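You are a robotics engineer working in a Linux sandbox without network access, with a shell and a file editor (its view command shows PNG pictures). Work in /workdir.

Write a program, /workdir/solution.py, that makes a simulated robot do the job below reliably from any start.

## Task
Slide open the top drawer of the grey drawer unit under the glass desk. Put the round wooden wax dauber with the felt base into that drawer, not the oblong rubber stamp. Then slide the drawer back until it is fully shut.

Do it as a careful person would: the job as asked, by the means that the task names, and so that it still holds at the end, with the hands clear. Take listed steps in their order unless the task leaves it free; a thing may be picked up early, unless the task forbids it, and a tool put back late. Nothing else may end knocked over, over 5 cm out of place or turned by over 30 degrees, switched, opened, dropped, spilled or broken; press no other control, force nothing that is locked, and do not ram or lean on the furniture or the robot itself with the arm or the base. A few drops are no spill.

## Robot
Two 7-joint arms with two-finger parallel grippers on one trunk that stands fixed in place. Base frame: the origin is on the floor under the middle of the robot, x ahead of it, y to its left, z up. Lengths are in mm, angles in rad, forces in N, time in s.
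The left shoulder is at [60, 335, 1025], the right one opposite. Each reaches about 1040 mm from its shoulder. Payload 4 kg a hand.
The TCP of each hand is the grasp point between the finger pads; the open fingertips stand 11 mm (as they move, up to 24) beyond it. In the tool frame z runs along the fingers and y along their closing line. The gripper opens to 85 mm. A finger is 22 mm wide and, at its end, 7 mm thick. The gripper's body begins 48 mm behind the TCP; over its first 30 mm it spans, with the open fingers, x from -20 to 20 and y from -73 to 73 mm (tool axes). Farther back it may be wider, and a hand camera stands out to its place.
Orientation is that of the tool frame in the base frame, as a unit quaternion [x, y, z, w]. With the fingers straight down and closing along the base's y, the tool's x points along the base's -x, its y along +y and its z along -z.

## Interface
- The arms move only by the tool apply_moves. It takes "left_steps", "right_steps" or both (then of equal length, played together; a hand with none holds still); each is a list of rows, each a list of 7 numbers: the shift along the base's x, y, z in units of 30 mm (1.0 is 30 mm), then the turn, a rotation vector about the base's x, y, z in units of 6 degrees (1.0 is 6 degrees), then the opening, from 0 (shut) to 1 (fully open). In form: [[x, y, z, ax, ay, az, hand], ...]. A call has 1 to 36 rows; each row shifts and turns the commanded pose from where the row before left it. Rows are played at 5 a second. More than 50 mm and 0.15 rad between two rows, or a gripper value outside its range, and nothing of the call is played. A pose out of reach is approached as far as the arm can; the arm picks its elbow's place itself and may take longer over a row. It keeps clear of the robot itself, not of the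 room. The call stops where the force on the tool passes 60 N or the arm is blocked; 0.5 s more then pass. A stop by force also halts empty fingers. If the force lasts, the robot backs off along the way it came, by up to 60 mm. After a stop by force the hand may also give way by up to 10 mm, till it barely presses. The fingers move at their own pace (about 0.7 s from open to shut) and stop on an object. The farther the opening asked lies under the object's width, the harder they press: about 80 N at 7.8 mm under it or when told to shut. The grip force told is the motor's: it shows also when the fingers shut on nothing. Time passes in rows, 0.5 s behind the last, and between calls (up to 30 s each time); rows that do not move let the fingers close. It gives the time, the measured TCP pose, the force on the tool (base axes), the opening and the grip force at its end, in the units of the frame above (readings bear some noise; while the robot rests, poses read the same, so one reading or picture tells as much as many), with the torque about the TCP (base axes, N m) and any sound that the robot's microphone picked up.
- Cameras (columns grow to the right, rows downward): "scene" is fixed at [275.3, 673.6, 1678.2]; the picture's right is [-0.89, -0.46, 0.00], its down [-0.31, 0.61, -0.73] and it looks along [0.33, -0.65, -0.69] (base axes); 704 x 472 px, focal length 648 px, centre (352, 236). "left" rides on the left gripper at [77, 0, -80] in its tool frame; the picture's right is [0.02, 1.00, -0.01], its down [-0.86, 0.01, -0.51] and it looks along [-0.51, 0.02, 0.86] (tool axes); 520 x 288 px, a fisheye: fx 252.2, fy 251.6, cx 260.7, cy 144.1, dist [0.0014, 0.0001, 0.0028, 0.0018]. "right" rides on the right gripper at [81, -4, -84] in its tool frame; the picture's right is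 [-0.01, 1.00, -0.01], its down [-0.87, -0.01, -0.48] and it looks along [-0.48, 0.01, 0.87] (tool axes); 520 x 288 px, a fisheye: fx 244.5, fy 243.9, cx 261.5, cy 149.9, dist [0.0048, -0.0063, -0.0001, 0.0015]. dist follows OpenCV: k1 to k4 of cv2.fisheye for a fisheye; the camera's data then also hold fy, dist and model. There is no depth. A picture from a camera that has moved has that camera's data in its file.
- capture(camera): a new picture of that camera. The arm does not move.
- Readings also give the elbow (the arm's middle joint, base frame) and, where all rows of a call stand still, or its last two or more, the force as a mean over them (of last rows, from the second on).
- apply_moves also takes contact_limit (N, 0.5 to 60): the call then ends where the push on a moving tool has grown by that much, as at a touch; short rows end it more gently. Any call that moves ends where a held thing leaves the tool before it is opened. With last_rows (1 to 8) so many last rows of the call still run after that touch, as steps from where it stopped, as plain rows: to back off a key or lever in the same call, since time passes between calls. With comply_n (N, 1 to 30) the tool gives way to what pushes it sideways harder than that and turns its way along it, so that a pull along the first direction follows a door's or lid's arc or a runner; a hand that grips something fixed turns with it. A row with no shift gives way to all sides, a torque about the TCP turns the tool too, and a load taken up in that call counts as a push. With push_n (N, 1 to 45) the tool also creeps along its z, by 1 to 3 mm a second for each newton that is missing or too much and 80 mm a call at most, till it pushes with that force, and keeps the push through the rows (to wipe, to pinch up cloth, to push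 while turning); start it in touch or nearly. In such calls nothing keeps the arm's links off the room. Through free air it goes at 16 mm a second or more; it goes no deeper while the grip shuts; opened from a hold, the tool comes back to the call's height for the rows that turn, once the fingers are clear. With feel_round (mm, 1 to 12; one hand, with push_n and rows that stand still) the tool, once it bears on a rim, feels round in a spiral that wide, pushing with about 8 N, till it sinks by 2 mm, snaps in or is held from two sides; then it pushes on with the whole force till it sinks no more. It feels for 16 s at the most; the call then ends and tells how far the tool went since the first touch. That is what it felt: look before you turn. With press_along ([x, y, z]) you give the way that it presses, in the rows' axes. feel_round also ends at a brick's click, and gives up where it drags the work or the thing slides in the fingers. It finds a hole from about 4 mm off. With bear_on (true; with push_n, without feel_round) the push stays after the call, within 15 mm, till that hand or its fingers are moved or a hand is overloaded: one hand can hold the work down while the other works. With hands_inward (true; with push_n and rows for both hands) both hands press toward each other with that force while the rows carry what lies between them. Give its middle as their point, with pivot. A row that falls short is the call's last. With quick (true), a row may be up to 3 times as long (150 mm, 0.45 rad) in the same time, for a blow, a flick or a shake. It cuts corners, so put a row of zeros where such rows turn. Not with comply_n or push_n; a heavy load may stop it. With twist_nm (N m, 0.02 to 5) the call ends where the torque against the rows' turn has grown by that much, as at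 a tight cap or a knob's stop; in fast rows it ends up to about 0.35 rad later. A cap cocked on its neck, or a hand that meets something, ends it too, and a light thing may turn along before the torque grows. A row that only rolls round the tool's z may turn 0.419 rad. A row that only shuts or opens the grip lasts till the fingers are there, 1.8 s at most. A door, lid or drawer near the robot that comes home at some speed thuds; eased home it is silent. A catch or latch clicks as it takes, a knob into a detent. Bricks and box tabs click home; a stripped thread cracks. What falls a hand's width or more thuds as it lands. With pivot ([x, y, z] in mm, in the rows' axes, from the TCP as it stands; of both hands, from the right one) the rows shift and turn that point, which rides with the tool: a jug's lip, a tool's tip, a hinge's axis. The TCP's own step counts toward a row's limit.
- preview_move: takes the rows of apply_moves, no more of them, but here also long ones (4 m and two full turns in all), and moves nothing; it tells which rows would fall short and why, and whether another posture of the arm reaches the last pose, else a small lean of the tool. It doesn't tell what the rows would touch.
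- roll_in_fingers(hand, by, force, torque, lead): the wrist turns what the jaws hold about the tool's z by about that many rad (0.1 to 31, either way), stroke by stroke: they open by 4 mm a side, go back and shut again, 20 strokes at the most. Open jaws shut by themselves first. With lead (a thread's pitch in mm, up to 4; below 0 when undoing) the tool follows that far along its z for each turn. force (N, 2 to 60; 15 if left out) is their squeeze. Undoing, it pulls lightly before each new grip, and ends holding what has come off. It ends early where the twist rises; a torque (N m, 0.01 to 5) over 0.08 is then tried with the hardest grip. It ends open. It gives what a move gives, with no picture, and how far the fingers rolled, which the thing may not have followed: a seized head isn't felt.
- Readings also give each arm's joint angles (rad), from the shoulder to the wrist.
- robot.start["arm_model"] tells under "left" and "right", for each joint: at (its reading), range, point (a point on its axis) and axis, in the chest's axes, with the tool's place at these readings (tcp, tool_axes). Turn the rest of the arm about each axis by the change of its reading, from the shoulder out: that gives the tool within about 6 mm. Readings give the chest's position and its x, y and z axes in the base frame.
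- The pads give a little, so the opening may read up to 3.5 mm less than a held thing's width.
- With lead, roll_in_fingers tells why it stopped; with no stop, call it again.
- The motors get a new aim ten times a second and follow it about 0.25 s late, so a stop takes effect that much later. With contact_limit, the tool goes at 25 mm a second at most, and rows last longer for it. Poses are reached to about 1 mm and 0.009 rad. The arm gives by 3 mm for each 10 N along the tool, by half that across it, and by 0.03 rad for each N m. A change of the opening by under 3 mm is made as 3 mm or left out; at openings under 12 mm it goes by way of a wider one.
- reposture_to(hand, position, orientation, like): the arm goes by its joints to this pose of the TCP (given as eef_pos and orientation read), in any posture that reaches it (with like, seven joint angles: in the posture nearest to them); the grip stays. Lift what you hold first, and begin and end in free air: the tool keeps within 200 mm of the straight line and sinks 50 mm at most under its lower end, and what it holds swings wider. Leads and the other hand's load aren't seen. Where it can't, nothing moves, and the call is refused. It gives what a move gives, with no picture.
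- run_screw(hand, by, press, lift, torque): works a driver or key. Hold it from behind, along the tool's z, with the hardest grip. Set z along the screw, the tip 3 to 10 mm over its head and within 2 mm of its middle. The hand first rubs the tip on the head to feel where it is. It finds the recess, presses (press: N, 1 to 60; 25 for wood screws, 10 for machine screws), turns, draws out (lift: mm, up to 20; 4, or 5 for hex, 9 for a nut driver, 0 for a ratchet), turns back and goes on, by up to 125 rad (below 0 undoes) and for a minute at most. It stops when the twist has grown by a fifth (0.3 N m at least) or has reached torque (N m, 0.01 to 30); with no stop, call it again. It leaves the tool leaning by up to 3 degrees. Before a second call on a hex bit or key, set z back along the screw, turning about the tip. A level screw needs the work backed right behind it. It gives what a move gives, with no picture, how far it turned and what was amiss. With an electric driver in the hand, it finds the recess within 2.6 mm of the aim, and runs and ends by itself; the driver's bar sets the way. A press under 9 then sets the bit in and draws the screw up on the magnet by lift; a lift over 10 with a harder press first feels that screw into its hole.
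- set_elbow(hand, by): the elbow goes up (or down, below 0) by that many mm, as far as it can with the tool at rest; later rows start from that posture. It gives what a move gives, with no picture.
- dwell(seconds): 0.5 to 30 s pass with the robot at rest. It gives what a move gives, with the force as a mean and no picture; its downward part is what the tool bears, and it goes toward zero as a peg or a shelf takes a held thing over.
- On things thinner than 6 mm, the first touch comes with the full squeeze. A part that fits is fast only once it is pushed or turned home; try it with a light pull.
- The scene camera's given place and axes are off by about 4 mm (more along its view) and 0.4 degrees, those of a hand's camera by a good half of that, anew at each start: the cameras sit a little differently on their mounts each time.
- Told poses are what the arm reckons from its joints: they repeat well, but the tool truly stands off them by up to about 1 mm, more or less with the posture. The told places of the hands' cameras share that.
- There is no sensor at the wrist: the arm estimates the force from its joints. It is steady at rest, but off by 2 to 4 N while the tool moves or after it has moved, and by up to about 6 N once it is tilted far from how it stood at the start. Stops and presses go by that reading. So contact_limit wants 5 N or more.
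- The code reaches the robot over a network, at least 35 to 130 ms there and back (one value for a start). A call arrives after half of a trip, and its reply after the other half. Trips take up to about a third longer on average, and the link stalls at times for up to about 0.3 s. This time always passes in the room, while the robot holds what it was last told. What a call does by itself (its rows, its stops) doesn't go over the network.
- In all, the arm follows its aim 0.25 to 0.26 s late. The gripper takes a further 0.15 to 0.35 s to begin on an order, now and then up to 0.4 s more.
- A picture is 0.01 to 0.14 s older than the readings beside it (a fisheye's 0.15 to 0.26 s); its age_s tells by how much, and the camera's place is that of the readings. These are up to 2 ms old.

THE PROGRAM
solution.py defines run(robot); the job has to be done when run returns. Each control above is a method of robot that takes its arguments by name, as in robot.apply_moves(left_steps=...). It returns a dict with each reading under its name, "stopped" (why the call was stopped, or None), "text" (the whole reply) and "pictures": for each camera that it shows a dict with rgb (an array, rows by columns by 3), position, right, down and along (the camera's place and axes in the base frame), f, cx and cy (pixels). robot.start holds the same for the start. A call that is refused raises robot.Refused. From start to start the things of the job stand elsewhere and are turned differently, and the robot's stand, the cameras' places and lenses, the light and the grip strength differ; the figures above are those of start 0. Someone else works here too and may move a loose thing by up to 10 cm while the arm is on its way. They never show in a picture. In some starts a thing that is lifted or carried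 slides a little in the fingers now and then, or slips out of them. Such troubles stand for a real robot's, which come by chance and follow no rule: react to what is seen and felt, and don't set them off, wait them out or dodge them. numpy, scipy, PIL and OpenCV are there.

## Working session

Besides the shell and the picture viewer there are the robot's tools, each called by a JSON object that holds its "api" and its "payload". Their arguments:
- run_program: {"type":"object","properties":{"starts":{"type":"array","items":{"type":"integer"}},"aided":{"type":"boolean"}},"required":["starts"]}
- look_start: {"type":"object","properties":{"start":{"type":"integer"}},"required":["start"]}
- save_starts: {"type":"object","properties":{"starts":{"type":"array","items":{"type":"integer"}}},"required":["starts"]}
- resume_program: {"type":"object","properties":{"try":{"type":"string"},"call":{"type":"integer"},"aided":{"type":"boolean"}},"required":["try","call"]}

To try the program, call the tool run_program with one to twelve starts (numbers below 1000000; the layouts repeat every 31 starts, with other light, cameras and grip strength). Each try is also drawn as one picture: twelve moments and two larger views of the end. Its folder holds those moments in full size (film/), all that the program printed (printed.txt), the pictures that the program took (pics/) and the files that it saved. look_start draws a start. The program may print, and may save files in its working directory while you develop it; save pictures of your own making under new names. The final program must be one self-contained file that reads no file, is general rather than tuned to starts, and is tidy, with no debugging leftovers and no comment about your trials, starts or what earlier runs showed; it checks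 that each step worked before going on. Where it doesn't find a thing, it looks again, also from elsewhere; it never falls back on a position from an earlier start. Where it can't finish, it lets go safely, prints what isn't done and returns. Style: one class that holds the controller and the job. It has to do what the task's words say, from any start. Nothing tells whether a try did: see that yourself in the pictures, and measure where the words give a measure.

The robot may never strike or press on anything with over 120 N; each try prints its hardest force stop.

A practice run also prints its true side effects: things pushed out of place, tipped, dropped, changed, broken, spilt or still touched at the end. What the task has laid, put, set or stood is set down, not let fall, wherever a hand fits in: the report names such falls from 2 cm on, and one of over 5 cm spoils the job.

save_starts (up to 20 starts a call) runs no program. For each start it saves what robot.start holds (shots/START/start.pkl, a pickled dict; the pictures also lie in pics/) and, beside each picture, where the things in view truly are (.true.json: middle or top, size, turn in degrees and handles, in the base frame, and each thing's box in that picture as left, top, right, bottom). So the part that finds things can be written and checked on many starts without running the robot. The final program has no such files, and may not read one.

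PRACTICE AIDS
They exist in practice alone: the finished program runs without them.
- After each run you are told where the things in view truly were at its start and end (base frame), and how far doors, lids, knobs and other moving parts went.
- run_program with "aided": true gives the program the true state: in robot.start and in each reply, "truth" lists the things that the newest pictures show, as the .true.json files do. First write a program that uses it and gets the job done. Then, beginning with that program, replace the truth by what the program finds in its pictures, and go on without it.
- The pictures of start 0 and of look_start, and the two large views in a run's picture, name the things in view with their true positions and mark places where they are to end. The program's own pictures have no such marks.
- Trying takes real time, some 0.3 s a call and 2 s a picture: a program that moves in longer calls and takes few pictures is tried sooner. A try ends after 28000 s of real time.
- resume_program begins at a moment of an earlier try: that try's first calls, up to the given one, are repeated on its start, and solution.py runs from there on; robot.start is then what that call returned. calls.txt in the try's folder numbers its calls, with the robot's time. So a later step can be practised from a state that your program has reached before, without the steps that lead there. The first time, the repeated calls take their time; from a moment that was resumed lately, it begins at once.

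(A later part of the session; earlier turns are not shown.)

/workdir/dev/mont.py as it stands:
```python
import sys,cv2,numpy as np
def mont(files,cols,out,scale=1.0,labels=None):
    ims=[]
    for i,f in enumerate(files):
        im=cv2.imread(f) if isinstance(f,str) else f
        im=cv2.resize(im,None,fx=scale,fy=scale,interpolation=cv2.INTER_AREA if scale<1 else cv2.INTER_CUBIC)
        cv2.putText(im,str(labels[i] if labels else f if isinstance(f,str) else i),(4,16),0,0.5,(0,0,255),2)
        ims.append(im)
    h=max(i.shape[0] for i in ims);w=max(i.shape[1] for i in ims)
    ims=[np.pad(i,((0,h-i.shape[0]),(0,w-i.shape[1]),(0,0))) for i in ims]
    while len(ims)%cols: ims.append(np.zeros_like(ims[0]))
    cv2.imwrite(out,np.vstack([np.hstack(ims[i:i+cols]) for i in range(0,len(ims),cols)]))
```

View /workdir/dev/o.png

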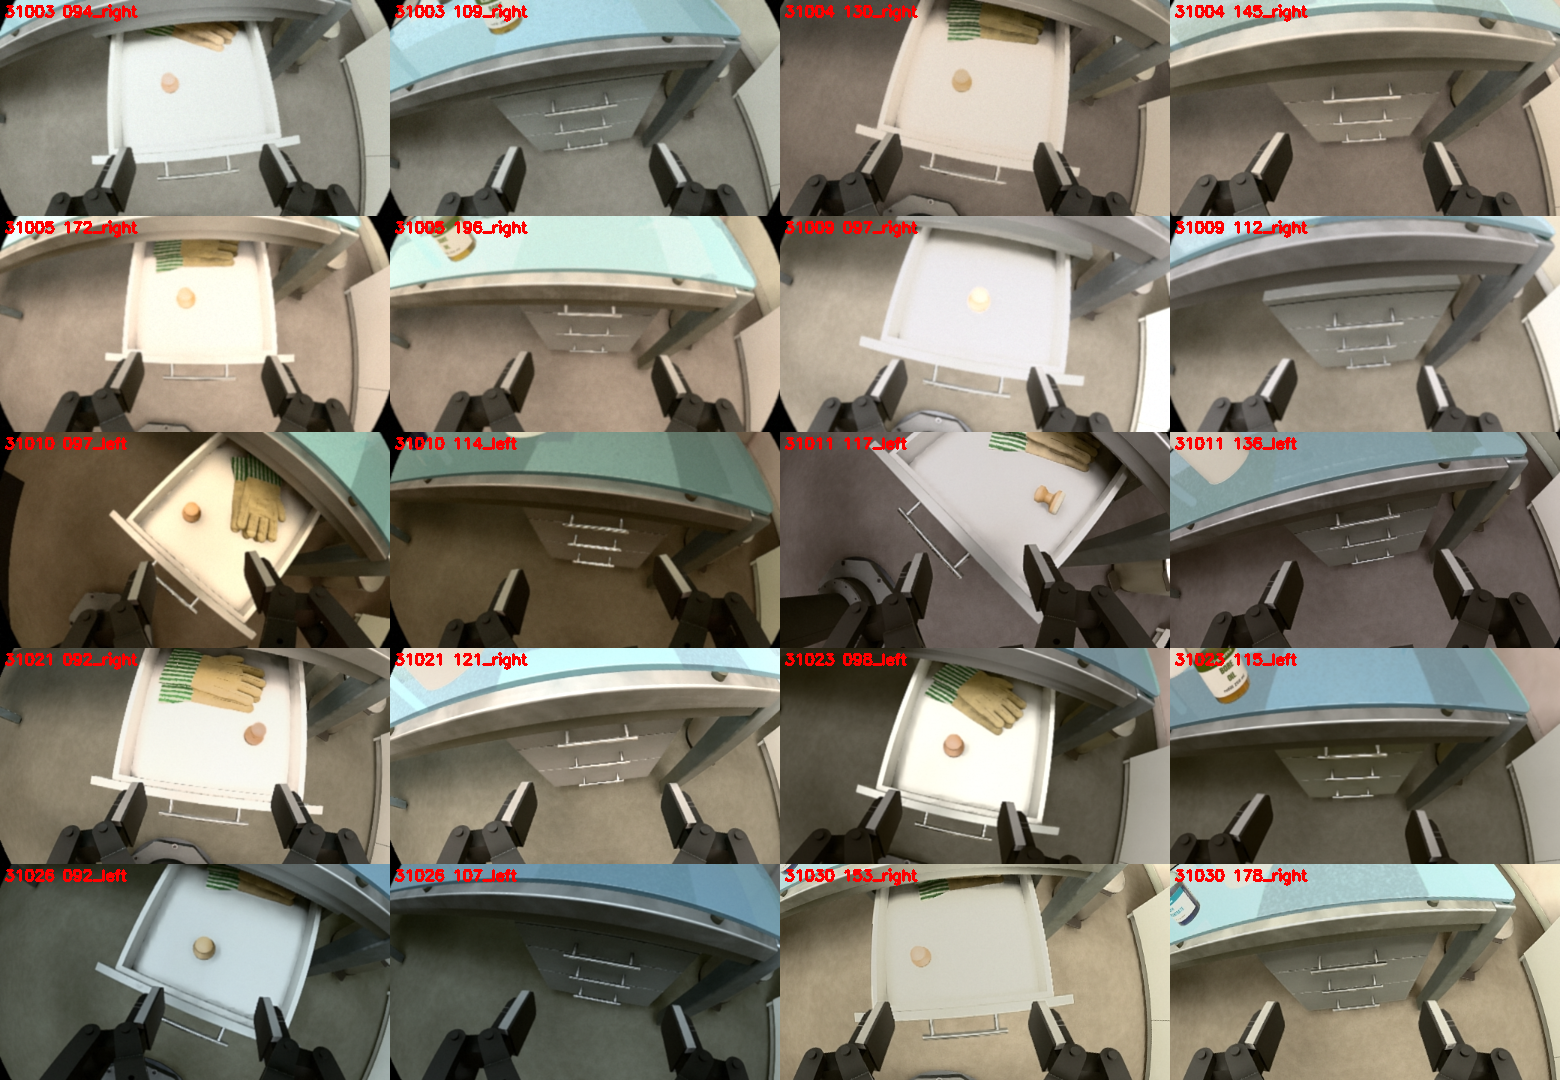

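View /workdir/runs/022_start34567/film.png

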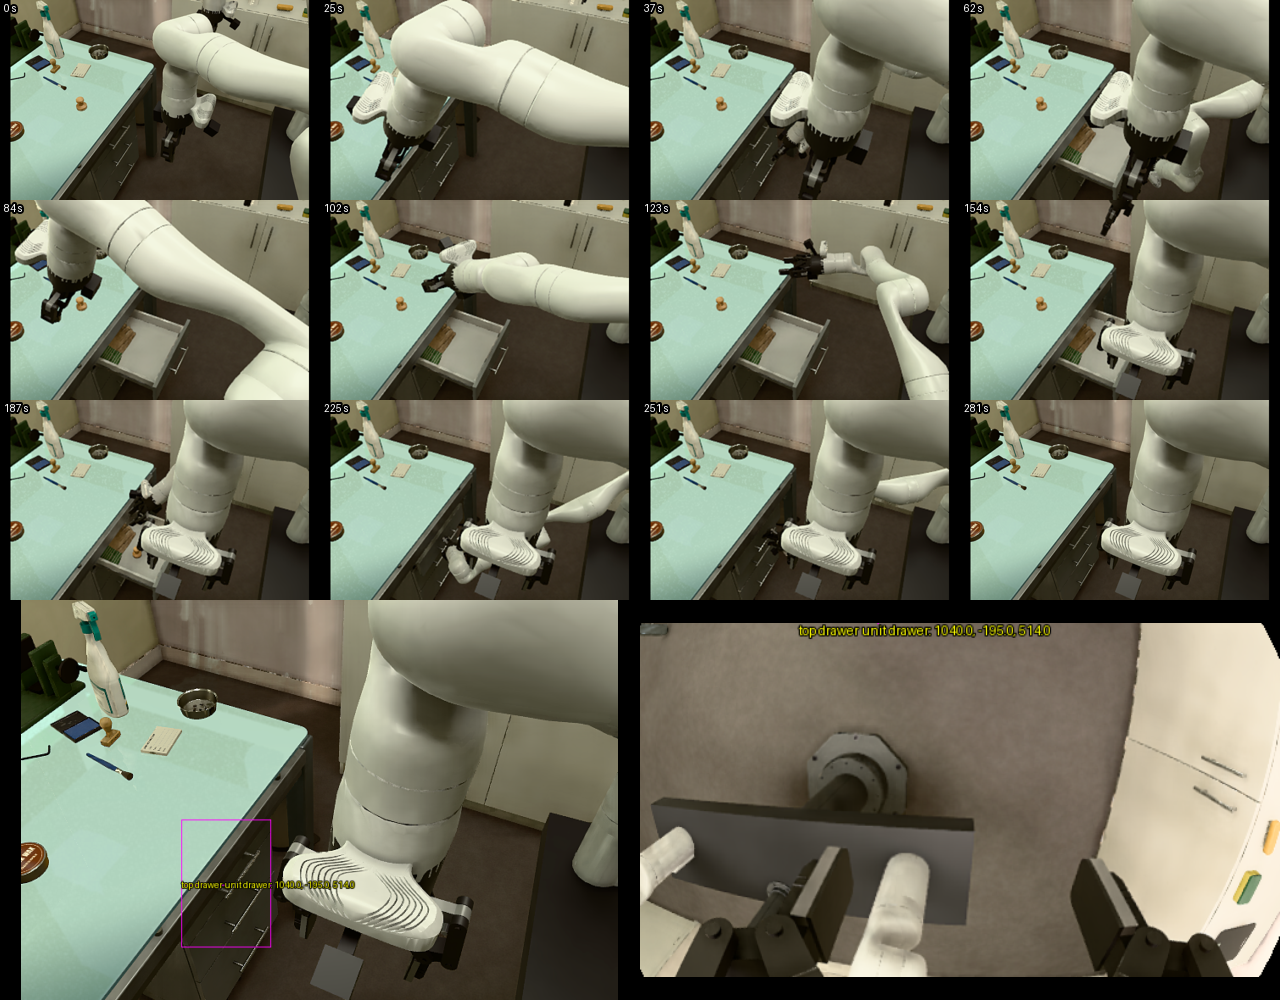

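View /workdir/runs/023_start31005/film.png

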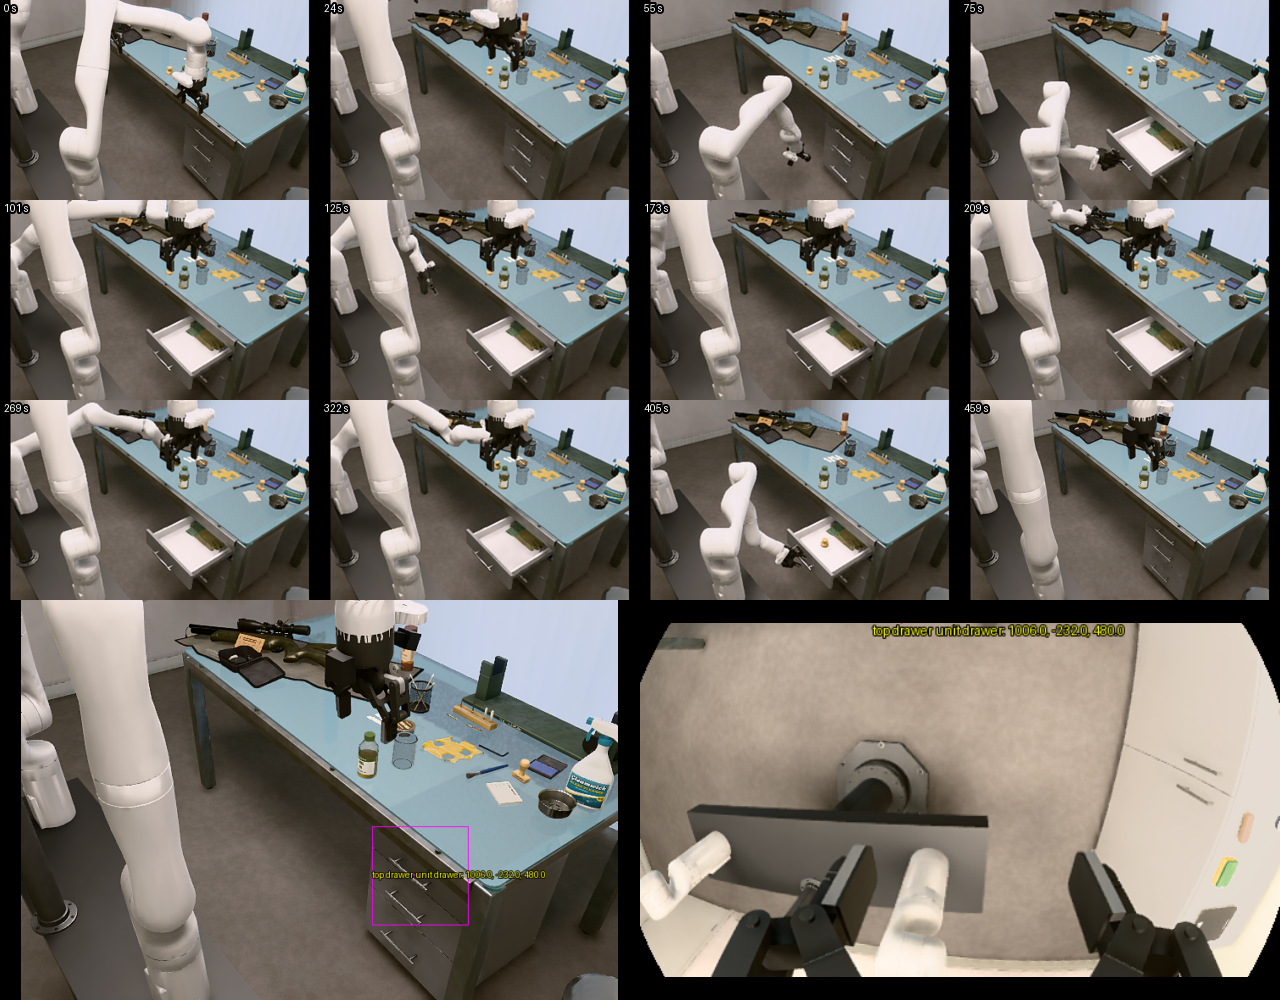

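```bash
cd /workdir && sed -n 66,104p runs/022_start34567/calls.txt | tr '\n' ';'; echo; echo; sed -n 72,100p runs/023_start31005/calls.txt | tr '\n' ';'
```

```text
66 186.9 s apply_moves;67 189.6 s reposture_to;68 189.7 s capture;69 194.8 s reposture_to;70 198.2 s reposture_to;71 199.7 s apply_moves;72 204.3 s apply_moves;73 206.2 s apply_moves;74 211.6 s apply_moves;75 213.8 s apply_moves;76 215.8 s apply_moves;77 218.2 s apply_moves;78 220.3 s apply_moves;79 222.6 s apply_moves;80 224.5 s apply_moves;81 226.9 s apply_moves;82 228.6 s apply_moves;83 231.1 s apply_moves;84 232.5 s apply_moves;85 234.2 s apply_moves;86 238.0 s reposture_to;87 240.3 s reposture_to;88 242.6 s reposture_to;89 244.9 s reposture_to;90 246.6 s apply_moves;91 251.0 s apply_moves;92 252.8 s apply_moves;93 254.5 s apply_moves;94 258.0 s apply_moves;95 260.0 s apply_moves;96 262.1 s apply_moves;97 263.5 s apply_moves;98 265.1 s apply_moves;99 268.3 s reposture_to;100 270.5 s reposture_to;101 270.6 s capture;102 274.1 s reposture_to;103 277.5 s reposture_to;104 280.9 s reposture_to;

72 223.9 s capture;73 229.3 s reposture_to;74 232.4 s reposture_to;75 235.6 s reposture_to;76 238.8 s reposture_to;77 255.6 s reposture_to;78 258.1 s reposture_to;79 259.9 s apply_moves;80 259.9 s capture;81 263.0 s apply_moves;82 263.1 s capture;83 265.8 s apply_moves;84 265.9 s capture;85 268.1 s apply_moves;86 269.3 s apply_moves;87 271.3 s apply_moves;88 272.3 s apply_moves;89 274.9 s apply_moves;90 275.9 s apply_moves;91 277.3 s apply_moves;92 278.9 s apply_moves;93 281.4 s apply_moves;94 284.8 s reposture_to;95 287.2 s reposture_to;96 287.2 s capture;97 290.5 s reposture_to;98 290.6 s capture;99 293.5 s reposture_to;100 293.6 s capture;
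```

```bash
cd /workdir && md5sum solution.py && wc -l solution.py && python -c "import ast;ast.parse(open('solution.py').read());print('ok')" && grep -nE "open\(|pickle|truth|dbg|DEV|imwrite|imread|np\.save|np\.load" solution.py; grep -nE "^class |^def |^import |^from " solution.py; grep -n "print(" solution.py; ls
```

```text
c23b5dd0c3eb1320a839135bd7392779  solution.py
1361 solution.py
ok
6:import collections
7:import itertools
9:import cv2
10:import numpy as np
11:from scipy import ndimage, optimize, signal
12:from scipy.spatial import distance
13:from scipy.spatial.transform import Rotation
41:class DauberJob:
1360:def run(robot):
1345:            print(f"Not done: {otherwise_left} ({trouble}).")
dev
pics
runs
shots
solution.py
src
start0
```

```bash
cd /workdir && cat dev/v6.py; ls -d */ ; ls tries 2>/dev/null | tail -25
```

```text
import sys,glob,cv2,numpy as np,json,os
from mont import mont
# the picture(s) taken just before the drawer was shut, and the last one
I=[];lab=[]
for d in sorted(glob.glob('/workdir/runs/%s_*'%sys.argv[1])):
    P=sorted(glob.glob(d+'/pics/*.png'))
    for p in P[-int(sys.argv[2]):]:
        I.append(cv2.resize(cv2.imread(p),(390,216)));lab.append(d.split('start')[-1]+' '+os.path.basename(p)[:-4])
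mont(I,4,'/workdir/dev/o.png',1.0,lab)
dev/
pics/
runs/
shots/
src/
start0/
```

{"api": "run_program", "payload": {"starts": [62000,62001,62006,62008,62012,62013]}}

```text
start 62000: the program ran to its end; ended at 245 s after 88 calls; force stops 0; side effects: none; picture: runs/024_start62000/film.png
truly, at the start (base frame, mm): top drawer unit drawer middle [1066.0, -190.0, 563.0], slid to 0.0 (shut 0.0, open 463.0); felt wax dauber middle [950.0, 179.0, 881.0], turned 41.0 degrees
truly, at the end (base frame, mm): top drawer unit drawer middle [1066.0, -190.0, 563.0], slid to 0.0 (shut 0.0, open 463.0); felt wax dauber middle [1035.0, -142.0, 578.0], turned 0.0 degrees
truly, parts that move: top drawer unit drawer slides from 0 (shut) to 463 (open) mm: 0 at the start, 0 to 319.2 on the way, 0 at the end; middle drawer unit drawer slides from 0 (shut) to 463 (open) mm: 0 at the start, 0 to 0 on the way, 0 at the end

start 62001: the program ran to its end; ended at 307 s after 103 calls; force stops 0; side effects: none; picture: runs/024_start62001/film.png
truly, at the start (base frame, mm): top drawer unit drawer middle [982.0, -274.0, 482.0], slid to 0.0 (shut 0.0, open 438.0); felt wax dauber middle [987.0, 105.0, 759.0], turned -97.0 degrees
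truly, at the end (base frame, mm): top drawer unit drawer middle [982.0, -274.0, 482.0], slid to 0.0 (shut 0.0, open 438.0); felt wax dauber middle [950.0, -321.0, 495.0], turned -150.0 degrees
truly, parts that move: top drawer unit drawer slides from 0 (shut) to 438 (open) mm: 0 at the start, 0 to 310 on the way, 0 at the end; middle drawer unit drawer slides from 0 (shut) to 438 (open) mm: 0 at the start, 0 to 0 on the way, 0 at the end; bottom drawer unit drawer slides from 0 (shut) to 438 (open) mm: 0 at the start, 0 to 0 on the way, 0 at the end

start 62006: the program ran to its end; ended at 283 s after 95 calls; force stops 0; side effects: none; picture: runs/024_start62006/film.png
truly, at the start (base frame, mm): top drawer unit drawer middle [996.0, -71.0, 481.0], slid to -0.0 (shut 0.0, open 478.0); felt wax dauber middle [732.0, 350.0, 766.0], turned 39.0 degrees
truly, at the end (base frame, mm): top drawer unit drawer middle [996.0, -71.0, 481.0], slid to 0.2 (shut 0.0, open 478.0); felt wax dauber middle [927.0, -97.0, 494.0], turned 12.0 degrees
truly, parts that move: top drawer unit drawer slides from 0 (shut) to 478 (open) mm: -0 at the start, -0 to 274.4 on the way, 0.2 at the end; middle drawer unit drawer slides from 0 (shut) to 478 (open) mm: 0 at the start, 0 to 0 on the way, 0 at the end; bottom drawer unit drawer slides from 0 (shut) to 478 (open) mm: 0 at the start, 0 to 0 on the way, 0 at the end

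start 62008: the program ran to its end; ended at 316 s after 103 calls; force stops 0; side effects: none; picture: runs/024_start62008/film.png
truly, at the start (base frame, mm): top drawer unit drawer middle [1006.0, -251.0, 530.0], slid to 0.0 (shut 0.0, open 466.0); felt wax dauber middle [749.0, -75.0, 816.0], turned 2.0 degrees; bath concentrate bottle cap middle [873.0, -96.0, 926.0], turned 76.0 degrees; measuring jug middle [894.0, 125.0, 863.0], turned 65.0 degrees; bath concentrate bottle middle [873.0, -96.0, 859.0], turned 76.0 degrees
truly, at the end (base frame, mm): top drawer unit drawer middle [1006.0, -251.0, 530.0], slid to 0.0 (shut 0.0, open 466.0); felt wax dauber middle [957.0, -178.0, 545.0], turned -1.0 degrees
truly, parts that move: top drawer unit drawer slides from 0 (shut) to 466 (open) mm: 0 at the start, 0 to 320.3 on the way, 0 at the end; middle drawer unit drawer slides from 0 (shut) to 466 (open) mm: 0 at the start, 0 to 0 on the way, 0 at the end

start 62012: the program ran to its end; ended at 257 s after 86 calls; force stops 0; side effects: none; picture: runs/024_start62012/film.png
truly, at the start (base frame, mm): top drawer unit drawer middle [1027.0, -280.0, 499.0], slid to 0.0 (shut 0.0, open 511.0); felt wax dauber middle [865.0, -231.0, 824.0], turned 71.0 degrees; lab beaker middle [823.0, -69.0, 847.0], turned 19.0 degrees
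truly, at the end (base frame, mm): top drawer unit drawer middle [1027.0, -280.0, 499.0], slid to 0.0 (shut 0.0, open 511.0); felt wax dauber middle [938.0, -202.0, 514.0], turned 115.0 degrees
truly, parts that move: top drawer unit drawer slides from 0 (shut) to 511 (open) mm: 0 at the start, 0 to 286.2 on the way, 0 at the end; middle drawer unit drawer slides from 0 (shut) to 511 (open) mm: 0 at the start, 0 to 0 on the way, 0 at the end

start 62013: the program ran to its end; ended at 310 s after 109 calls; force stops 0; side effects: none; picture: runs/024_start62013/film.png
truly, at the start (base frame, mm): top drawer unit drawer middle [1065.0, -163.0, 542.0], slid to 0.0 (shut 0.0, open 506.0); felt wax dauber middle [992.0, 11.0, 860.0], turned 104.0 degrees
truly, at the end (base frame, mm): top drawer unit drawer middle [1065.0, -163.0, 542.0], slid to 0.0 (shut 0.0, open 506.0); felt wax dauber middle [980.0, -186.0, 557.0], turned 58.0 degrees
truly, parts that move: top drawer unit drawer slides from 0 (shut) to 506 (open) mm: 0 at the start, 0 to 283.2 on the way, 0 at the end; middle drawer unit drawer slides from 0 (shut) to 506 (open) mm: 0 at the start, 0 to 0 on the way, 0 at the end
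```

{"api": "run_program", "payload": {"starts": [62014,62016,62017,62019,62024,62025]}}

```text
start 62014: the program ran to its end; ended at 343 s after 116 calls; force stops 0; side effects: none; picture: runs/025_start62014/film.png
truly, at the start (base frame, mm): top drawer unit drawer middle [1026.0, -55.0, 504.0], slid to 0.0 (shut 0.0, open 510.0); felt wax dauber middle [755.0, 308.0, 844.0], turned 54.0 degrees
truly, at the end (base frame, mm): top drawer unit drawer middle [1026.0, -55.0, 504.0], slid to 0.0 (shut 0.0, open 510.0); felt wax dauber middle [964.0, -31.0, 521.0], turned -18.0 degrees
truly, parts that move: top drawer unit drawer slides from 0 (shut) to 510 (open) mm: 0 at the start, 0 to 297.5 on the way, 0 at the end; middle drawer unit drawer slides from 0 (shut) to 510 (open) mm: 0 at the start, 0 to 0 on the way, 0 at the end

start 62016: the program ran to its end; ended at 362 s after 118 calls; force stops 0; side effects: none; picture: runs/025_start62016/film.png
truly, at the start (base frame, mm): top drawer unit drawer middle [1002.0, -73.0, 515.0], slid to 0.0 (shut 0.0, open 479.0); felt wax dauber middle [796.0, -26.0, 849.0], turned -14.0 degrees
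truly, at the end (base frame, mm): top drawer unit drawer middle [1002.0, -73.0, 515.0], slid to 0.0 (shut 0.0, open 479.0); felt wax dauber middle [938.0, -40.0, 530.0], turned -19.0 degrees
truly, parts that move: top drawer unit drawer slides from 0 (shut) to 479 (open) mm: 0 at the start, 0 to 313.4 on the way, 0 at the end; middle drawer unit drawer slides from 0 (shut) to 479 (open) mm: 0 at the start, 0 to 0 on the way, 0 at the end

start 62017: the program ran to its end; ended at 269 s after 90 calls; force stops 0; side effects: none; picture: runs/025_start62017/film.png
truly, at the start (base frame, mm): top drawer unit drawer middle [986.0, -16.0, 478.0], slid to 0.0 (shut 0.0, open 442.0); felt wax dauber middle [758.0, 359.0, 776.0], turned 72.0 degrees; bath concentrate bottle cap middle [843.0, 232.0, 883.0], turned 86.0 degrees; bath concentrate bottle middle [843.0, 232.0, 819.0], turned 86.0 degrees
truly, at the end (base frame, mm): top drawer unit drawer middle [986.0, -16.0, 478.0], slid to 0.1 (shut 0.0, open 442.0); felt wax dauber middle [936.0, -49.0, 493.0], turned -2.0 degrees
truly, parts that move: top drawer unit drawer slides from 0 (shut) to 442 (open) mm: 0 at the start, 0 to 287.9 on the way, 0.1 at the end; middle drawer unit drawer slides from 0 (shut) to 442 (open) mm: 0 at the start, 0 to 0 on the way, 0 at the end; bottom drawer unit drawer slides from 0 (shut) to 442 (open) mm: 0 at the start, 0 to 0 on the way, 0 at the end

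start 62019: the program ran to its end; ended at 265 s after 86 calls; force stops 0; side effects: none; picture: runs/025_start62019/film.png
truly, at the start (base frame, mm): top drawer unit drawer middle [1023.0, -237.0, 494.0], slid to 0.0 (shut 0.0, open 514.0); felt wax dauber middle [894.0, 31.0, 813.0], turned 19.0 degrees
truly, at the end (base frame, mm): top drawer unit drawer middle [1023.0, -237.0, 494.0], slid to 0.0 (shut 0.0, open 514.0); felt wax dauber middle [959.0, -171.0, 508.0], turned 15.0 degrees
truly, parts that move: top drawer unit drawer slides from 0 (shut) to 514 (open) mm: 0 at the start, 0 to 288.7 on the way, 0 at the end; middle drawer unit drawer slides from 0 (shut) to 514 (open) mm: 0 at the start, 0 to 0 on the way, 0 at the end

start 62024: the program ran to its end; ended at 343 s after 119 calls; force stops 0; side effects: none; picture: runs/025_start62024/film.png
truly, at the start (base frame, mm): top drawer unit drawer middle [779.0, 622.0, 445.0], slid to 0.0 (shut 0.0, open 448.0); felt wax dauber middle [592.0, 484.0, 690.0], turned 40.0 degrees; kitchen roll middle [635.0, 670.0, 768.0], turned -113.0 degrees; kitchen roll middle [743.0, 542.0, 768.0], turned 27.0 degrees
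truly, at the end (base frame, mm): top drawer unit drawer middle [779.0, 622.0, 445.0], slid to 0.0 (shut 0.0, open 448.0)
truly, parts that move: top drawer unit drawer slides from 0 (shut) to 448 (open) mm: 0 at the start, 0 to 285.1 on the way, 0 at the end; middle drawer unit drawer slides from 0 (shut) to 448 (open) mm: 0 at the start, 0 to 0 on the way, 0 at the end; bottom drawer unit drawer slides from 0 (shut) to 448 (open) mm: 0 at the start, 0 to 0 on the way, 0 at the end; spray bottle trigger turns from 0 (shut) to 20 (open) degrees: -0 at the start, -0 to -0 on the way, -0 at the end

start 62025: the program ran to its end; ended at 404 s after 142 calls; force stops 0; side effects: none; picture: runs/025_start62025/film.png
truly, at the start (base frame, mm): top drawer unit drawer middle [994.0, -19.0, 450.0], slid to 0.0 (shut 0.0, open 409.0); felt wax dauber middle [806.0, 140.0, 702.0], turned -102.0 degrees; kitchen roll middle [913.0, 296.0, 781.0], turned -127.0 degrees
truly, at the end (base frame, mm): top drawer unit drawer middle [994.0, -19.0, 450.0], slid to 0.0 (shut 0.0, open 409.0)
truly, parts that move: top drawer unit drawer slides from 0 (shut) to 409 (open) mm: 0 at the start, 0 to 305.6 on the way, 0 at the end; middle drawer unit drawer slides from 0 (shut) to 409 (open) mm: 0 at the start, 0 to 0 on the way, 0 at the end; bottom drawer unit drawer slides from 0 (shut) to 409 (open) mm: 0 at the start, 0 to 0 on the way, 0 at the end
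```

```bash
cd /workdir/dev && python v6.py 024 2 && cp o.png o24.png && python v6.py 025 2 && cp o.png o25.png; cd ..; for d in runs/024_* runs/025_*; do echo "== $d: $(cat $d/printed.txt | tr '\n' ' ' | cut -c1-200)"; done; cat runs/025_start62025/calls.txt | cut -c1-150
```

```text
== runs/024_start62000: 
== runs/024_start62001: 
== runs/024_start62006: 
== runs/024_start62008: 
== runs/024_start62012: 
== runs/024_start62013: 
== runs/025_start62014: 
== runs/025_start62016: 
== runs/025_start62017: 
== runs/025_start62019: 
== runs/025_start62024: 
== runs/025_start62025: 
1 7.2 s reposture_to
2 11.1 s reposture_to
3 14.2 s reposture_to
4 17.6 s reposture_to
5 17.7 s capture
6 20.6 s reposture_to
7 23.1 s reposture_to
8 23.2 s capture
9 26.7 s reposture_to
10 29.4 s reposture_to
11 32.6 s reposture_to
12 35.5 s reposture_to
13 35.6 s capture
14 39.4 s reposture_to
15 43.0 s reposture_to
16 43.1 s capture
17 46.7 s reposture_to
18 48.9 s reposture_to
19 51.8 s reposture_to
20 54.7 s reposture_to
21 64.0 s reposture_to
22 67.0 s reposture_to
23 69.8 s reposture_to
24 72.6 s reposture_to
25 74.2 s apply_moves
26 78.6 s apply_moves
27 80.5 s apply_moves
28 87.1 s apply_moves
29 88.5 s apply_moves
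30 89.9 s apply_moves
31 91.5 s apply_moves
32 96.8 s reposture_to
33 101.0 s reposture_to
34 105.8 s reposture_to
35 105.9 s capture
36 109.3 s reposture_to
37 112.1 s reposture_to
38 112.2 s capture
39 115.2 s reposture_to
40 115.3 s capture
41 119.2 s reposture_to
42 119.3 s capture
43 125.8 s reposture_to
44 128.3 s reposture_to
45 131.3 s reposture_to
46 131.4 s capture
47 134.9 s reposture_to
48 138.5 s reposture_to
49 138.6 s capture
50 142.7 s reposture_to
51 146.0 s reposture_to
52 149.3 s reposture_to
53 149.4 s capture
54 156.4 s reposture_to
55 159.2 s reposture_to
56 178.1 s reposture_to
57 180.8 s reposture_to
58 183.6 s reposture_to
59 185.0 s apply_moves
60 185.1 s capture
61 188.2 s apply_moves
62 188.3 s capture
63 189.8 s apply_moves
64 192.6 s reposture_to
65 192.7 s capture
66 195.3 s reposture_to
67 195.4 s capture
68 199.3 s reposture_to
69 199.4 s capture
70 205.7 s reposture_to
71 208.7 s reposture_to
72 208.8 s capture
73 211.9 s reposture_to
74 214.5 s reposture_to
75 214.6 s capture
76 217.8 s reposture_to
77 220.2 s reposture_to
78 220.3 s capture
79 226.8 s reposture_to
80 229.9 s reposture_to
81 233.2 s reposture_to
82 236.4 s reposture_to
83 251.8 s reposture_to
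84 255.4 s reposture_to
85 259.0 s reposture_to
86 260.0 s apply_moves
87 260.1 s capture
88 263.1 s apply_moves
89 263.1 s capture
90 265.7 s apply_moves
91 265.8 s capture
92 267.7 s apply_moves
93 270.3 s apply_moves
94 273.5 s apply_moves
95 278.5 s apply_moves
96 279.7 s apply_moves
97 283.2 s apply_moves
98 287.3 s apply_moves
99 288.5 s apply_moves
100 290.1 s apply_moves
101 291.5 s apply_moves
102 293.7 s apply_moves
103 298.0 s reposture_to
104 301.7 s reposture_to
105 301.8 s capture
106 308.6 s reposture_to
107 310.0 s apply_moves
108 314.4 s apply_moves
109 316.2 s apply_moves
110 321.0 s apply_moves
111 322.6 s apply_moves
112 324.0 s apply_moves
113 325.6 s apply_moves
114 332.3 s reposture_to
115 333.9 s apply_moves
116 338.2 s apply_moves
117 339.9 s apply_moves
118 341.8 s apply_moves
119 344.3 s apply_moves
120 345.7 s apply_moves
121 347.5 s apply_moves
122 352.9 s reposture_to
123 355.6 s reposture_to
124 358.3 s reposture_to
125 361.4 s reposture_to
126 364.5 s reposture_to
127 366.1 s apply_moves
128 370.7 s apply_moves
129 372.5 s apply_moves
130 374.3 s apply_moves
131 376.3 s apply_moves
132 379.1 s apply_moves
133 381.3 s apply_moves
134 382.7 s apply_moves
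135 384.3 s apply_moves
136 388.3 s reposture_to
137 391.7 s reposture_to
138 395.1 s reposture_to
139 395.2 s capture
140 398.3 s reposture_to
141 401.2 s reposture_to
142 404.0 s reposture_to
```

View /workdir/dev/o25.png

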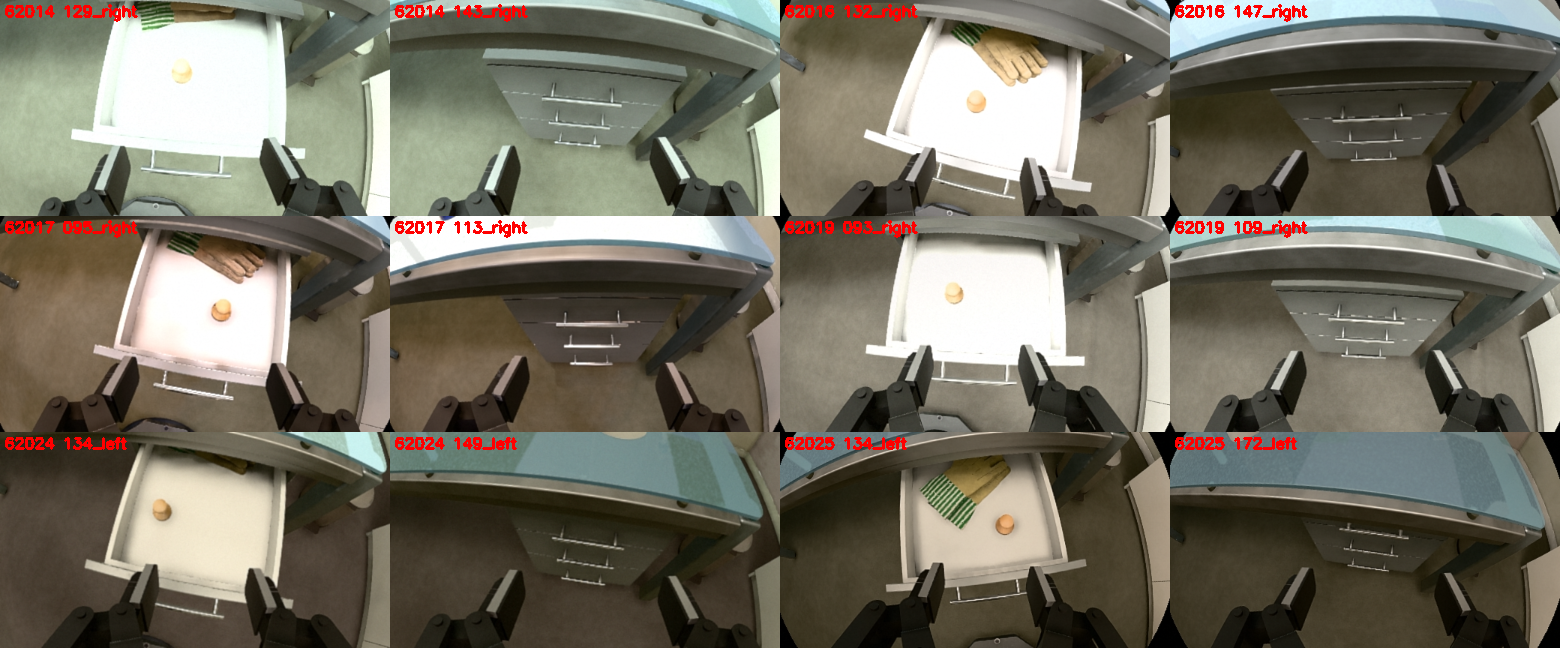

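View /workdir/dev/o24.png

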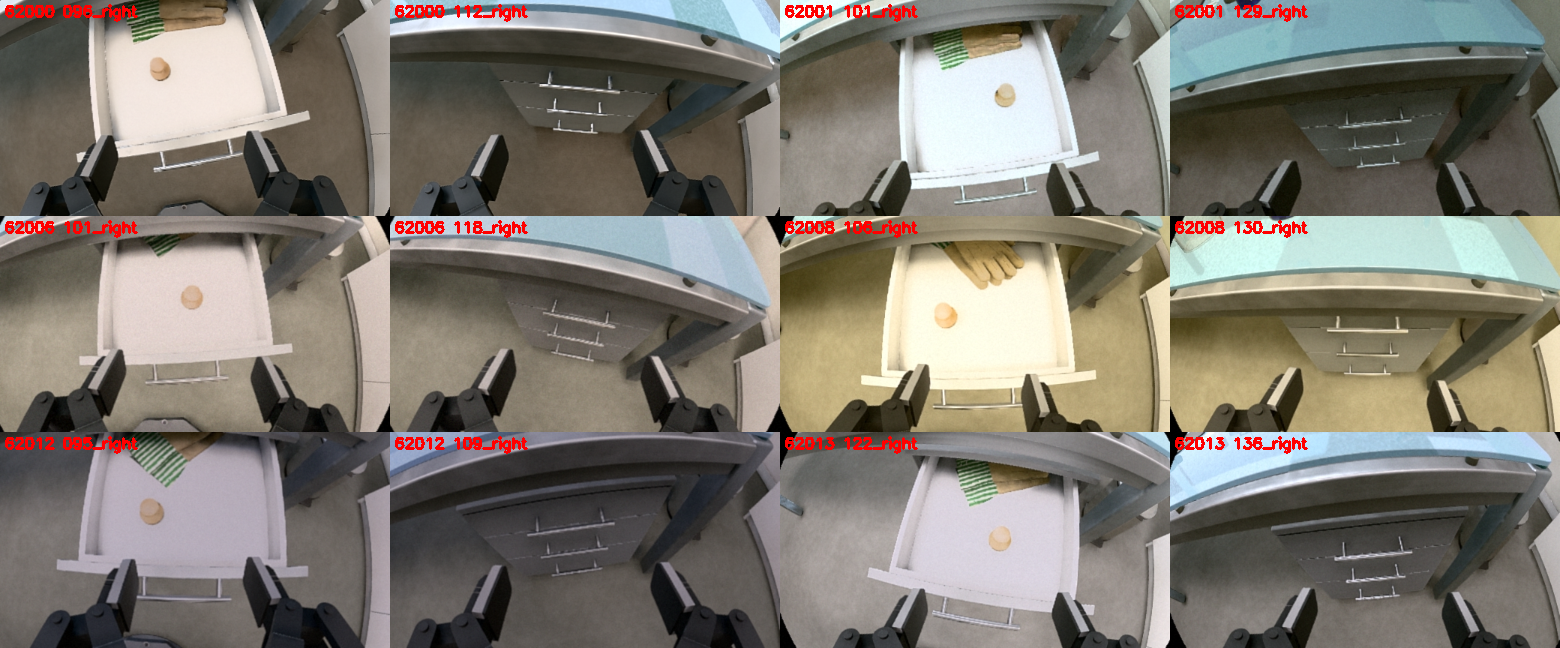

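```bash
cd /workdir && for d in runs/022_* runs/023_* runs/024_* runs/025_*; do printf "%-8s " ${d##*start}; awk '{c=substr($4,1,1); if(c=="r")c="."; printf "%s",c} END{print ""}' $d/calls.txt; done; grep -n "    def " solution.py | sed -n '1,200p' | tail -40
```

```text
12345    ...c.c....c..c.aaaaaaa..c.....c.c.c..c...c...c......acacacaaaaaaaaaaa......c.aaaaaaaaa..c...
214      ...c.c....c...c.aaaaaaa..aaaaaaa.c.....c.c.c..c...c...c.....acacacaaaaaaaaaaa.....c..aaaaaaaaa..c...
215      ...c.c....c..c..aaaaaaa...c...c.c.c...c..c...c.....acacacaaaaaaaaa..c.c.c....c....c.c..c..c..aaaaaaaaa...c...
23456    ..c.c...c.c.aaaaaaa....c.....c.c.c...c...c...c......acaca..c.c.c...c..c..c........acacacaaaaaaaaaaa.......c.aaaaaaaaa..c...
34567    ..c.c....c..c..aaaaaaa.c.....c.c.c...c...c.c.....acacacaaaaaaaaaaa.c..aaaaaaaaaaaaaaa....aaaaaaaaa..c...
4017     ...c.c....c..c.aaaaaaa.aaaaaaa...c....c.c.c..c..c...c....acacacaaaaaaaaaaa.....c.aaaaaaa..aaaaaaaaa..c...
45678    ..c.c....c..c...aaaaaaa..c....c.c.c..c...c...c.....acacacaaaaaaaaaaa..c.aaaaaaaaa..c...
5230     ....c.c.....c..c.aaaaaaa..c.....c.c.c..c...c...c......acacacaaaaaaaaaaa.....c..aaaaaaaaa..c...
56790    ...c.c....c..c.aaaaaaa...c...c.c.c...c..c...c....acacacaaaaaaaaaaa....c...aaaaaaaaa.c...
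7777     ...c.c....c..c.aaaaaaa...c....c.c.c...c...c...........c......acacacaaaaaaaaaaa..c.aaaaaaaaa..c...
31003    ..c.c....c..c.aaaaaaa.c.c....c.c...c...c...c....acacacaaaaaaaaaaa.....c.aaaaaaaaa.c...
31004    ..c.c....c..c.aaaaaaa...c...c.c.c..c...c...c.....acaca...c.c.c...c..c.c......acacacaaaaaaaaaaa......c.aaaaaaaaa..c...
31005    ..c.c....c..c...aaaaaaa..c....c.c.c..c...c...c.....acaca..c.c.c..c..c..c......acacacaaaaaaaaa..c.c.c..c..c..c......acacacaaaaaaaaaaa.....c..aaaaaaa.aaaaaaaaa..c...
31009    ..c.c....c..c.aaaaaaa...c...c.c.c...c...c...c....acacacaaaaaaaaaaa......c.aaaaaaaaa.c...
31010    .....c..c....c.c..aaaaaaa..c..c..c.c..c..c.....c......acacacaaaaaaaaaaa..c.aaaaaaaaa...c...
31011    .....c...c...c...c.aaaaaaa....c.c.c.c..c...c....c....acacacaaaaaaaaa.c.c.c..c...c.c..c...c..aaaaaaaaa....c...
31021    ..c.c.....c..c.aaaaaaa..c...c.c.c..c...c...c...acacacaaaaaaaaaaa....c..aaaaaaa..aaaaaaaaa...c...
31023    ....c....c....c..c.aaaaaaa..c.c..c..c..c....c.c.......acacacaaaaaaaaaaa..c.aaaaaaaaa...c...
31026    .....c..c....c..c.aaaaaaa.c.c.c..c...c...c....c....acacacaaaaaaaaaaa.c.aaaaaaaaa.c....
31030    ....c.c.....c...c..aaaaaaa..aaaaaaa.c.....c.c.c...c....c...c....acacacaaaaaa...c.c.c..c..c..c......acacacaaaaaaaaaaa.....c.aaaaaaa..aaaaaaaaa..c...
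62000    ..c.c...c..c.aaaaaaa...c...c.c.c...c...c...c....acacacaaaaaaaaaaa.....c.aaaaaaaaa...c...
62001    ..c.c....c..c..aaaaaaa..c..c.....c.c...c...c...c....acacacaaaaaaaaaaa......c..aaaaaaa...aaaaaaaaa..c...
62006    ..c.c....c..c..aaaaaaa....c....c.c.c..c...c...c.......acacacaaaaaaaaaaa......c...aaaaaaaaa.c...
62008    ...c.c....c.c.aaaaaaa..aaaaaaa..c..c....c.c...c...c.c......acacacaaaaaaaaaaa..c.aaaaaaa.aaaaaaaaa..c...
62012    ..c.c....c..c.aaaaaaa..c..c....c.c....c...c...c....acacacaaaaaaaaaaa..c.aaaaaaaaa.c...
62013    ..c.c...c..c.aaaaaaa..c....c.c.c..c...c.c.....acaca.c.c.c..c..c.c......acacacaaaaaaaaaaa.....c.aaaaaaaaa.c...
62014    ..c.c....c..c.aaaaaaa...c...c.c.c..c...c...c....acaca.c.c.c..c..c..c.......acacacaaaaaaaaaaa.......c.aaaaaaaaa..c...
62016    ..c.c....c..c.aaaaaaa...c...c.c.c..c...c....c.......acaca...c.c.c..c..c..c.....acacacaaaaaaaaaaa.....c..aaaaaaaaa.c...
62017    ...c.c....c..c..aaaaaaa.c....c.c.c..c...c...c....acacacaaaaaaaaaaa.....c...aaaaaaaaa..c...
62019    ..c.c....c...c.aaaaaaa...c.....c.c.c..c...c...c....acacacaaaaaaaaaaa.c.aaaaaaaaa..c...
62024    ....c..c....c.c.aaaaaaa.c.c.c..c...c.....c....c......acaca.c.c..c..c....c..c........acacacaaaaaaaaaaa.c.aaaaaaaaa..c...
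62025    ....c..c....c..c........aaaaaaa...c..c.c.c...c..c...c.....acaca.c.c.c..c..c..c.......acacacaaaaaaaaaaa..c.aaaaaaa.aaaaaaa.....aaaaaaaaa...c...
884:    def look_down(self, a, b):
889:    def look_round(self, middle):
896:    def survey_desk(self, stations):
913:    def plan_stroke(self, hand, goal):
933:    def take_handle(self, hand, tool):
944:    def release_handle(self, hand):
950:    def draw(self, hand, goal, step, **options):
963:    def ease_home(self, hand):
978:    def stroke(self, goal):
1003:    def handle_hands(self):
1006:    def look_into_drawer(self, b=0.0):
1011:    def find_drawer(self):
1027:    def floor_map(self, view):
1038:    def bare_spots(self, view):
1048:    def newly_covered(self, views):
1057:    def grasp_point(self, tools):
1066:    def grasp_opening(self):
1070:    def grasp_faults(self, tools):
1078:    def plan_grasps(self, hand, least):
1097:    def draft_routes(self, angles, traits):
1117:    def drop_risk(self, load):
1128:    def rate_routes(self, hand, joints, places, tools):
1146:    def plan_transfer(self, hand, least):
1164:    def choose_transfer(self):
1174:    def take_dauber(self, plan):
1195:    def holds(self, hand):
1198:    def carry(self, plan, trail):
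1211:    def set_down(self, hand, depth):
1223:    def put_back(self, hand, trail):
1232:    def let_go(self, hand):
1240:    def fell_into_drawer(self):
1251:    def get_bearings(self):
1270:    def locate_handle(self):
1283:    def open_drawer(self):
1296:    def transfer_dauber(self):
1316:    def stow_dauber(self):
1329:    def shut_drawer(self):
1337:    def stand_clear(self):
1341:    def attempt(self, step, otherwise_left):
1349:    def run(self):
```

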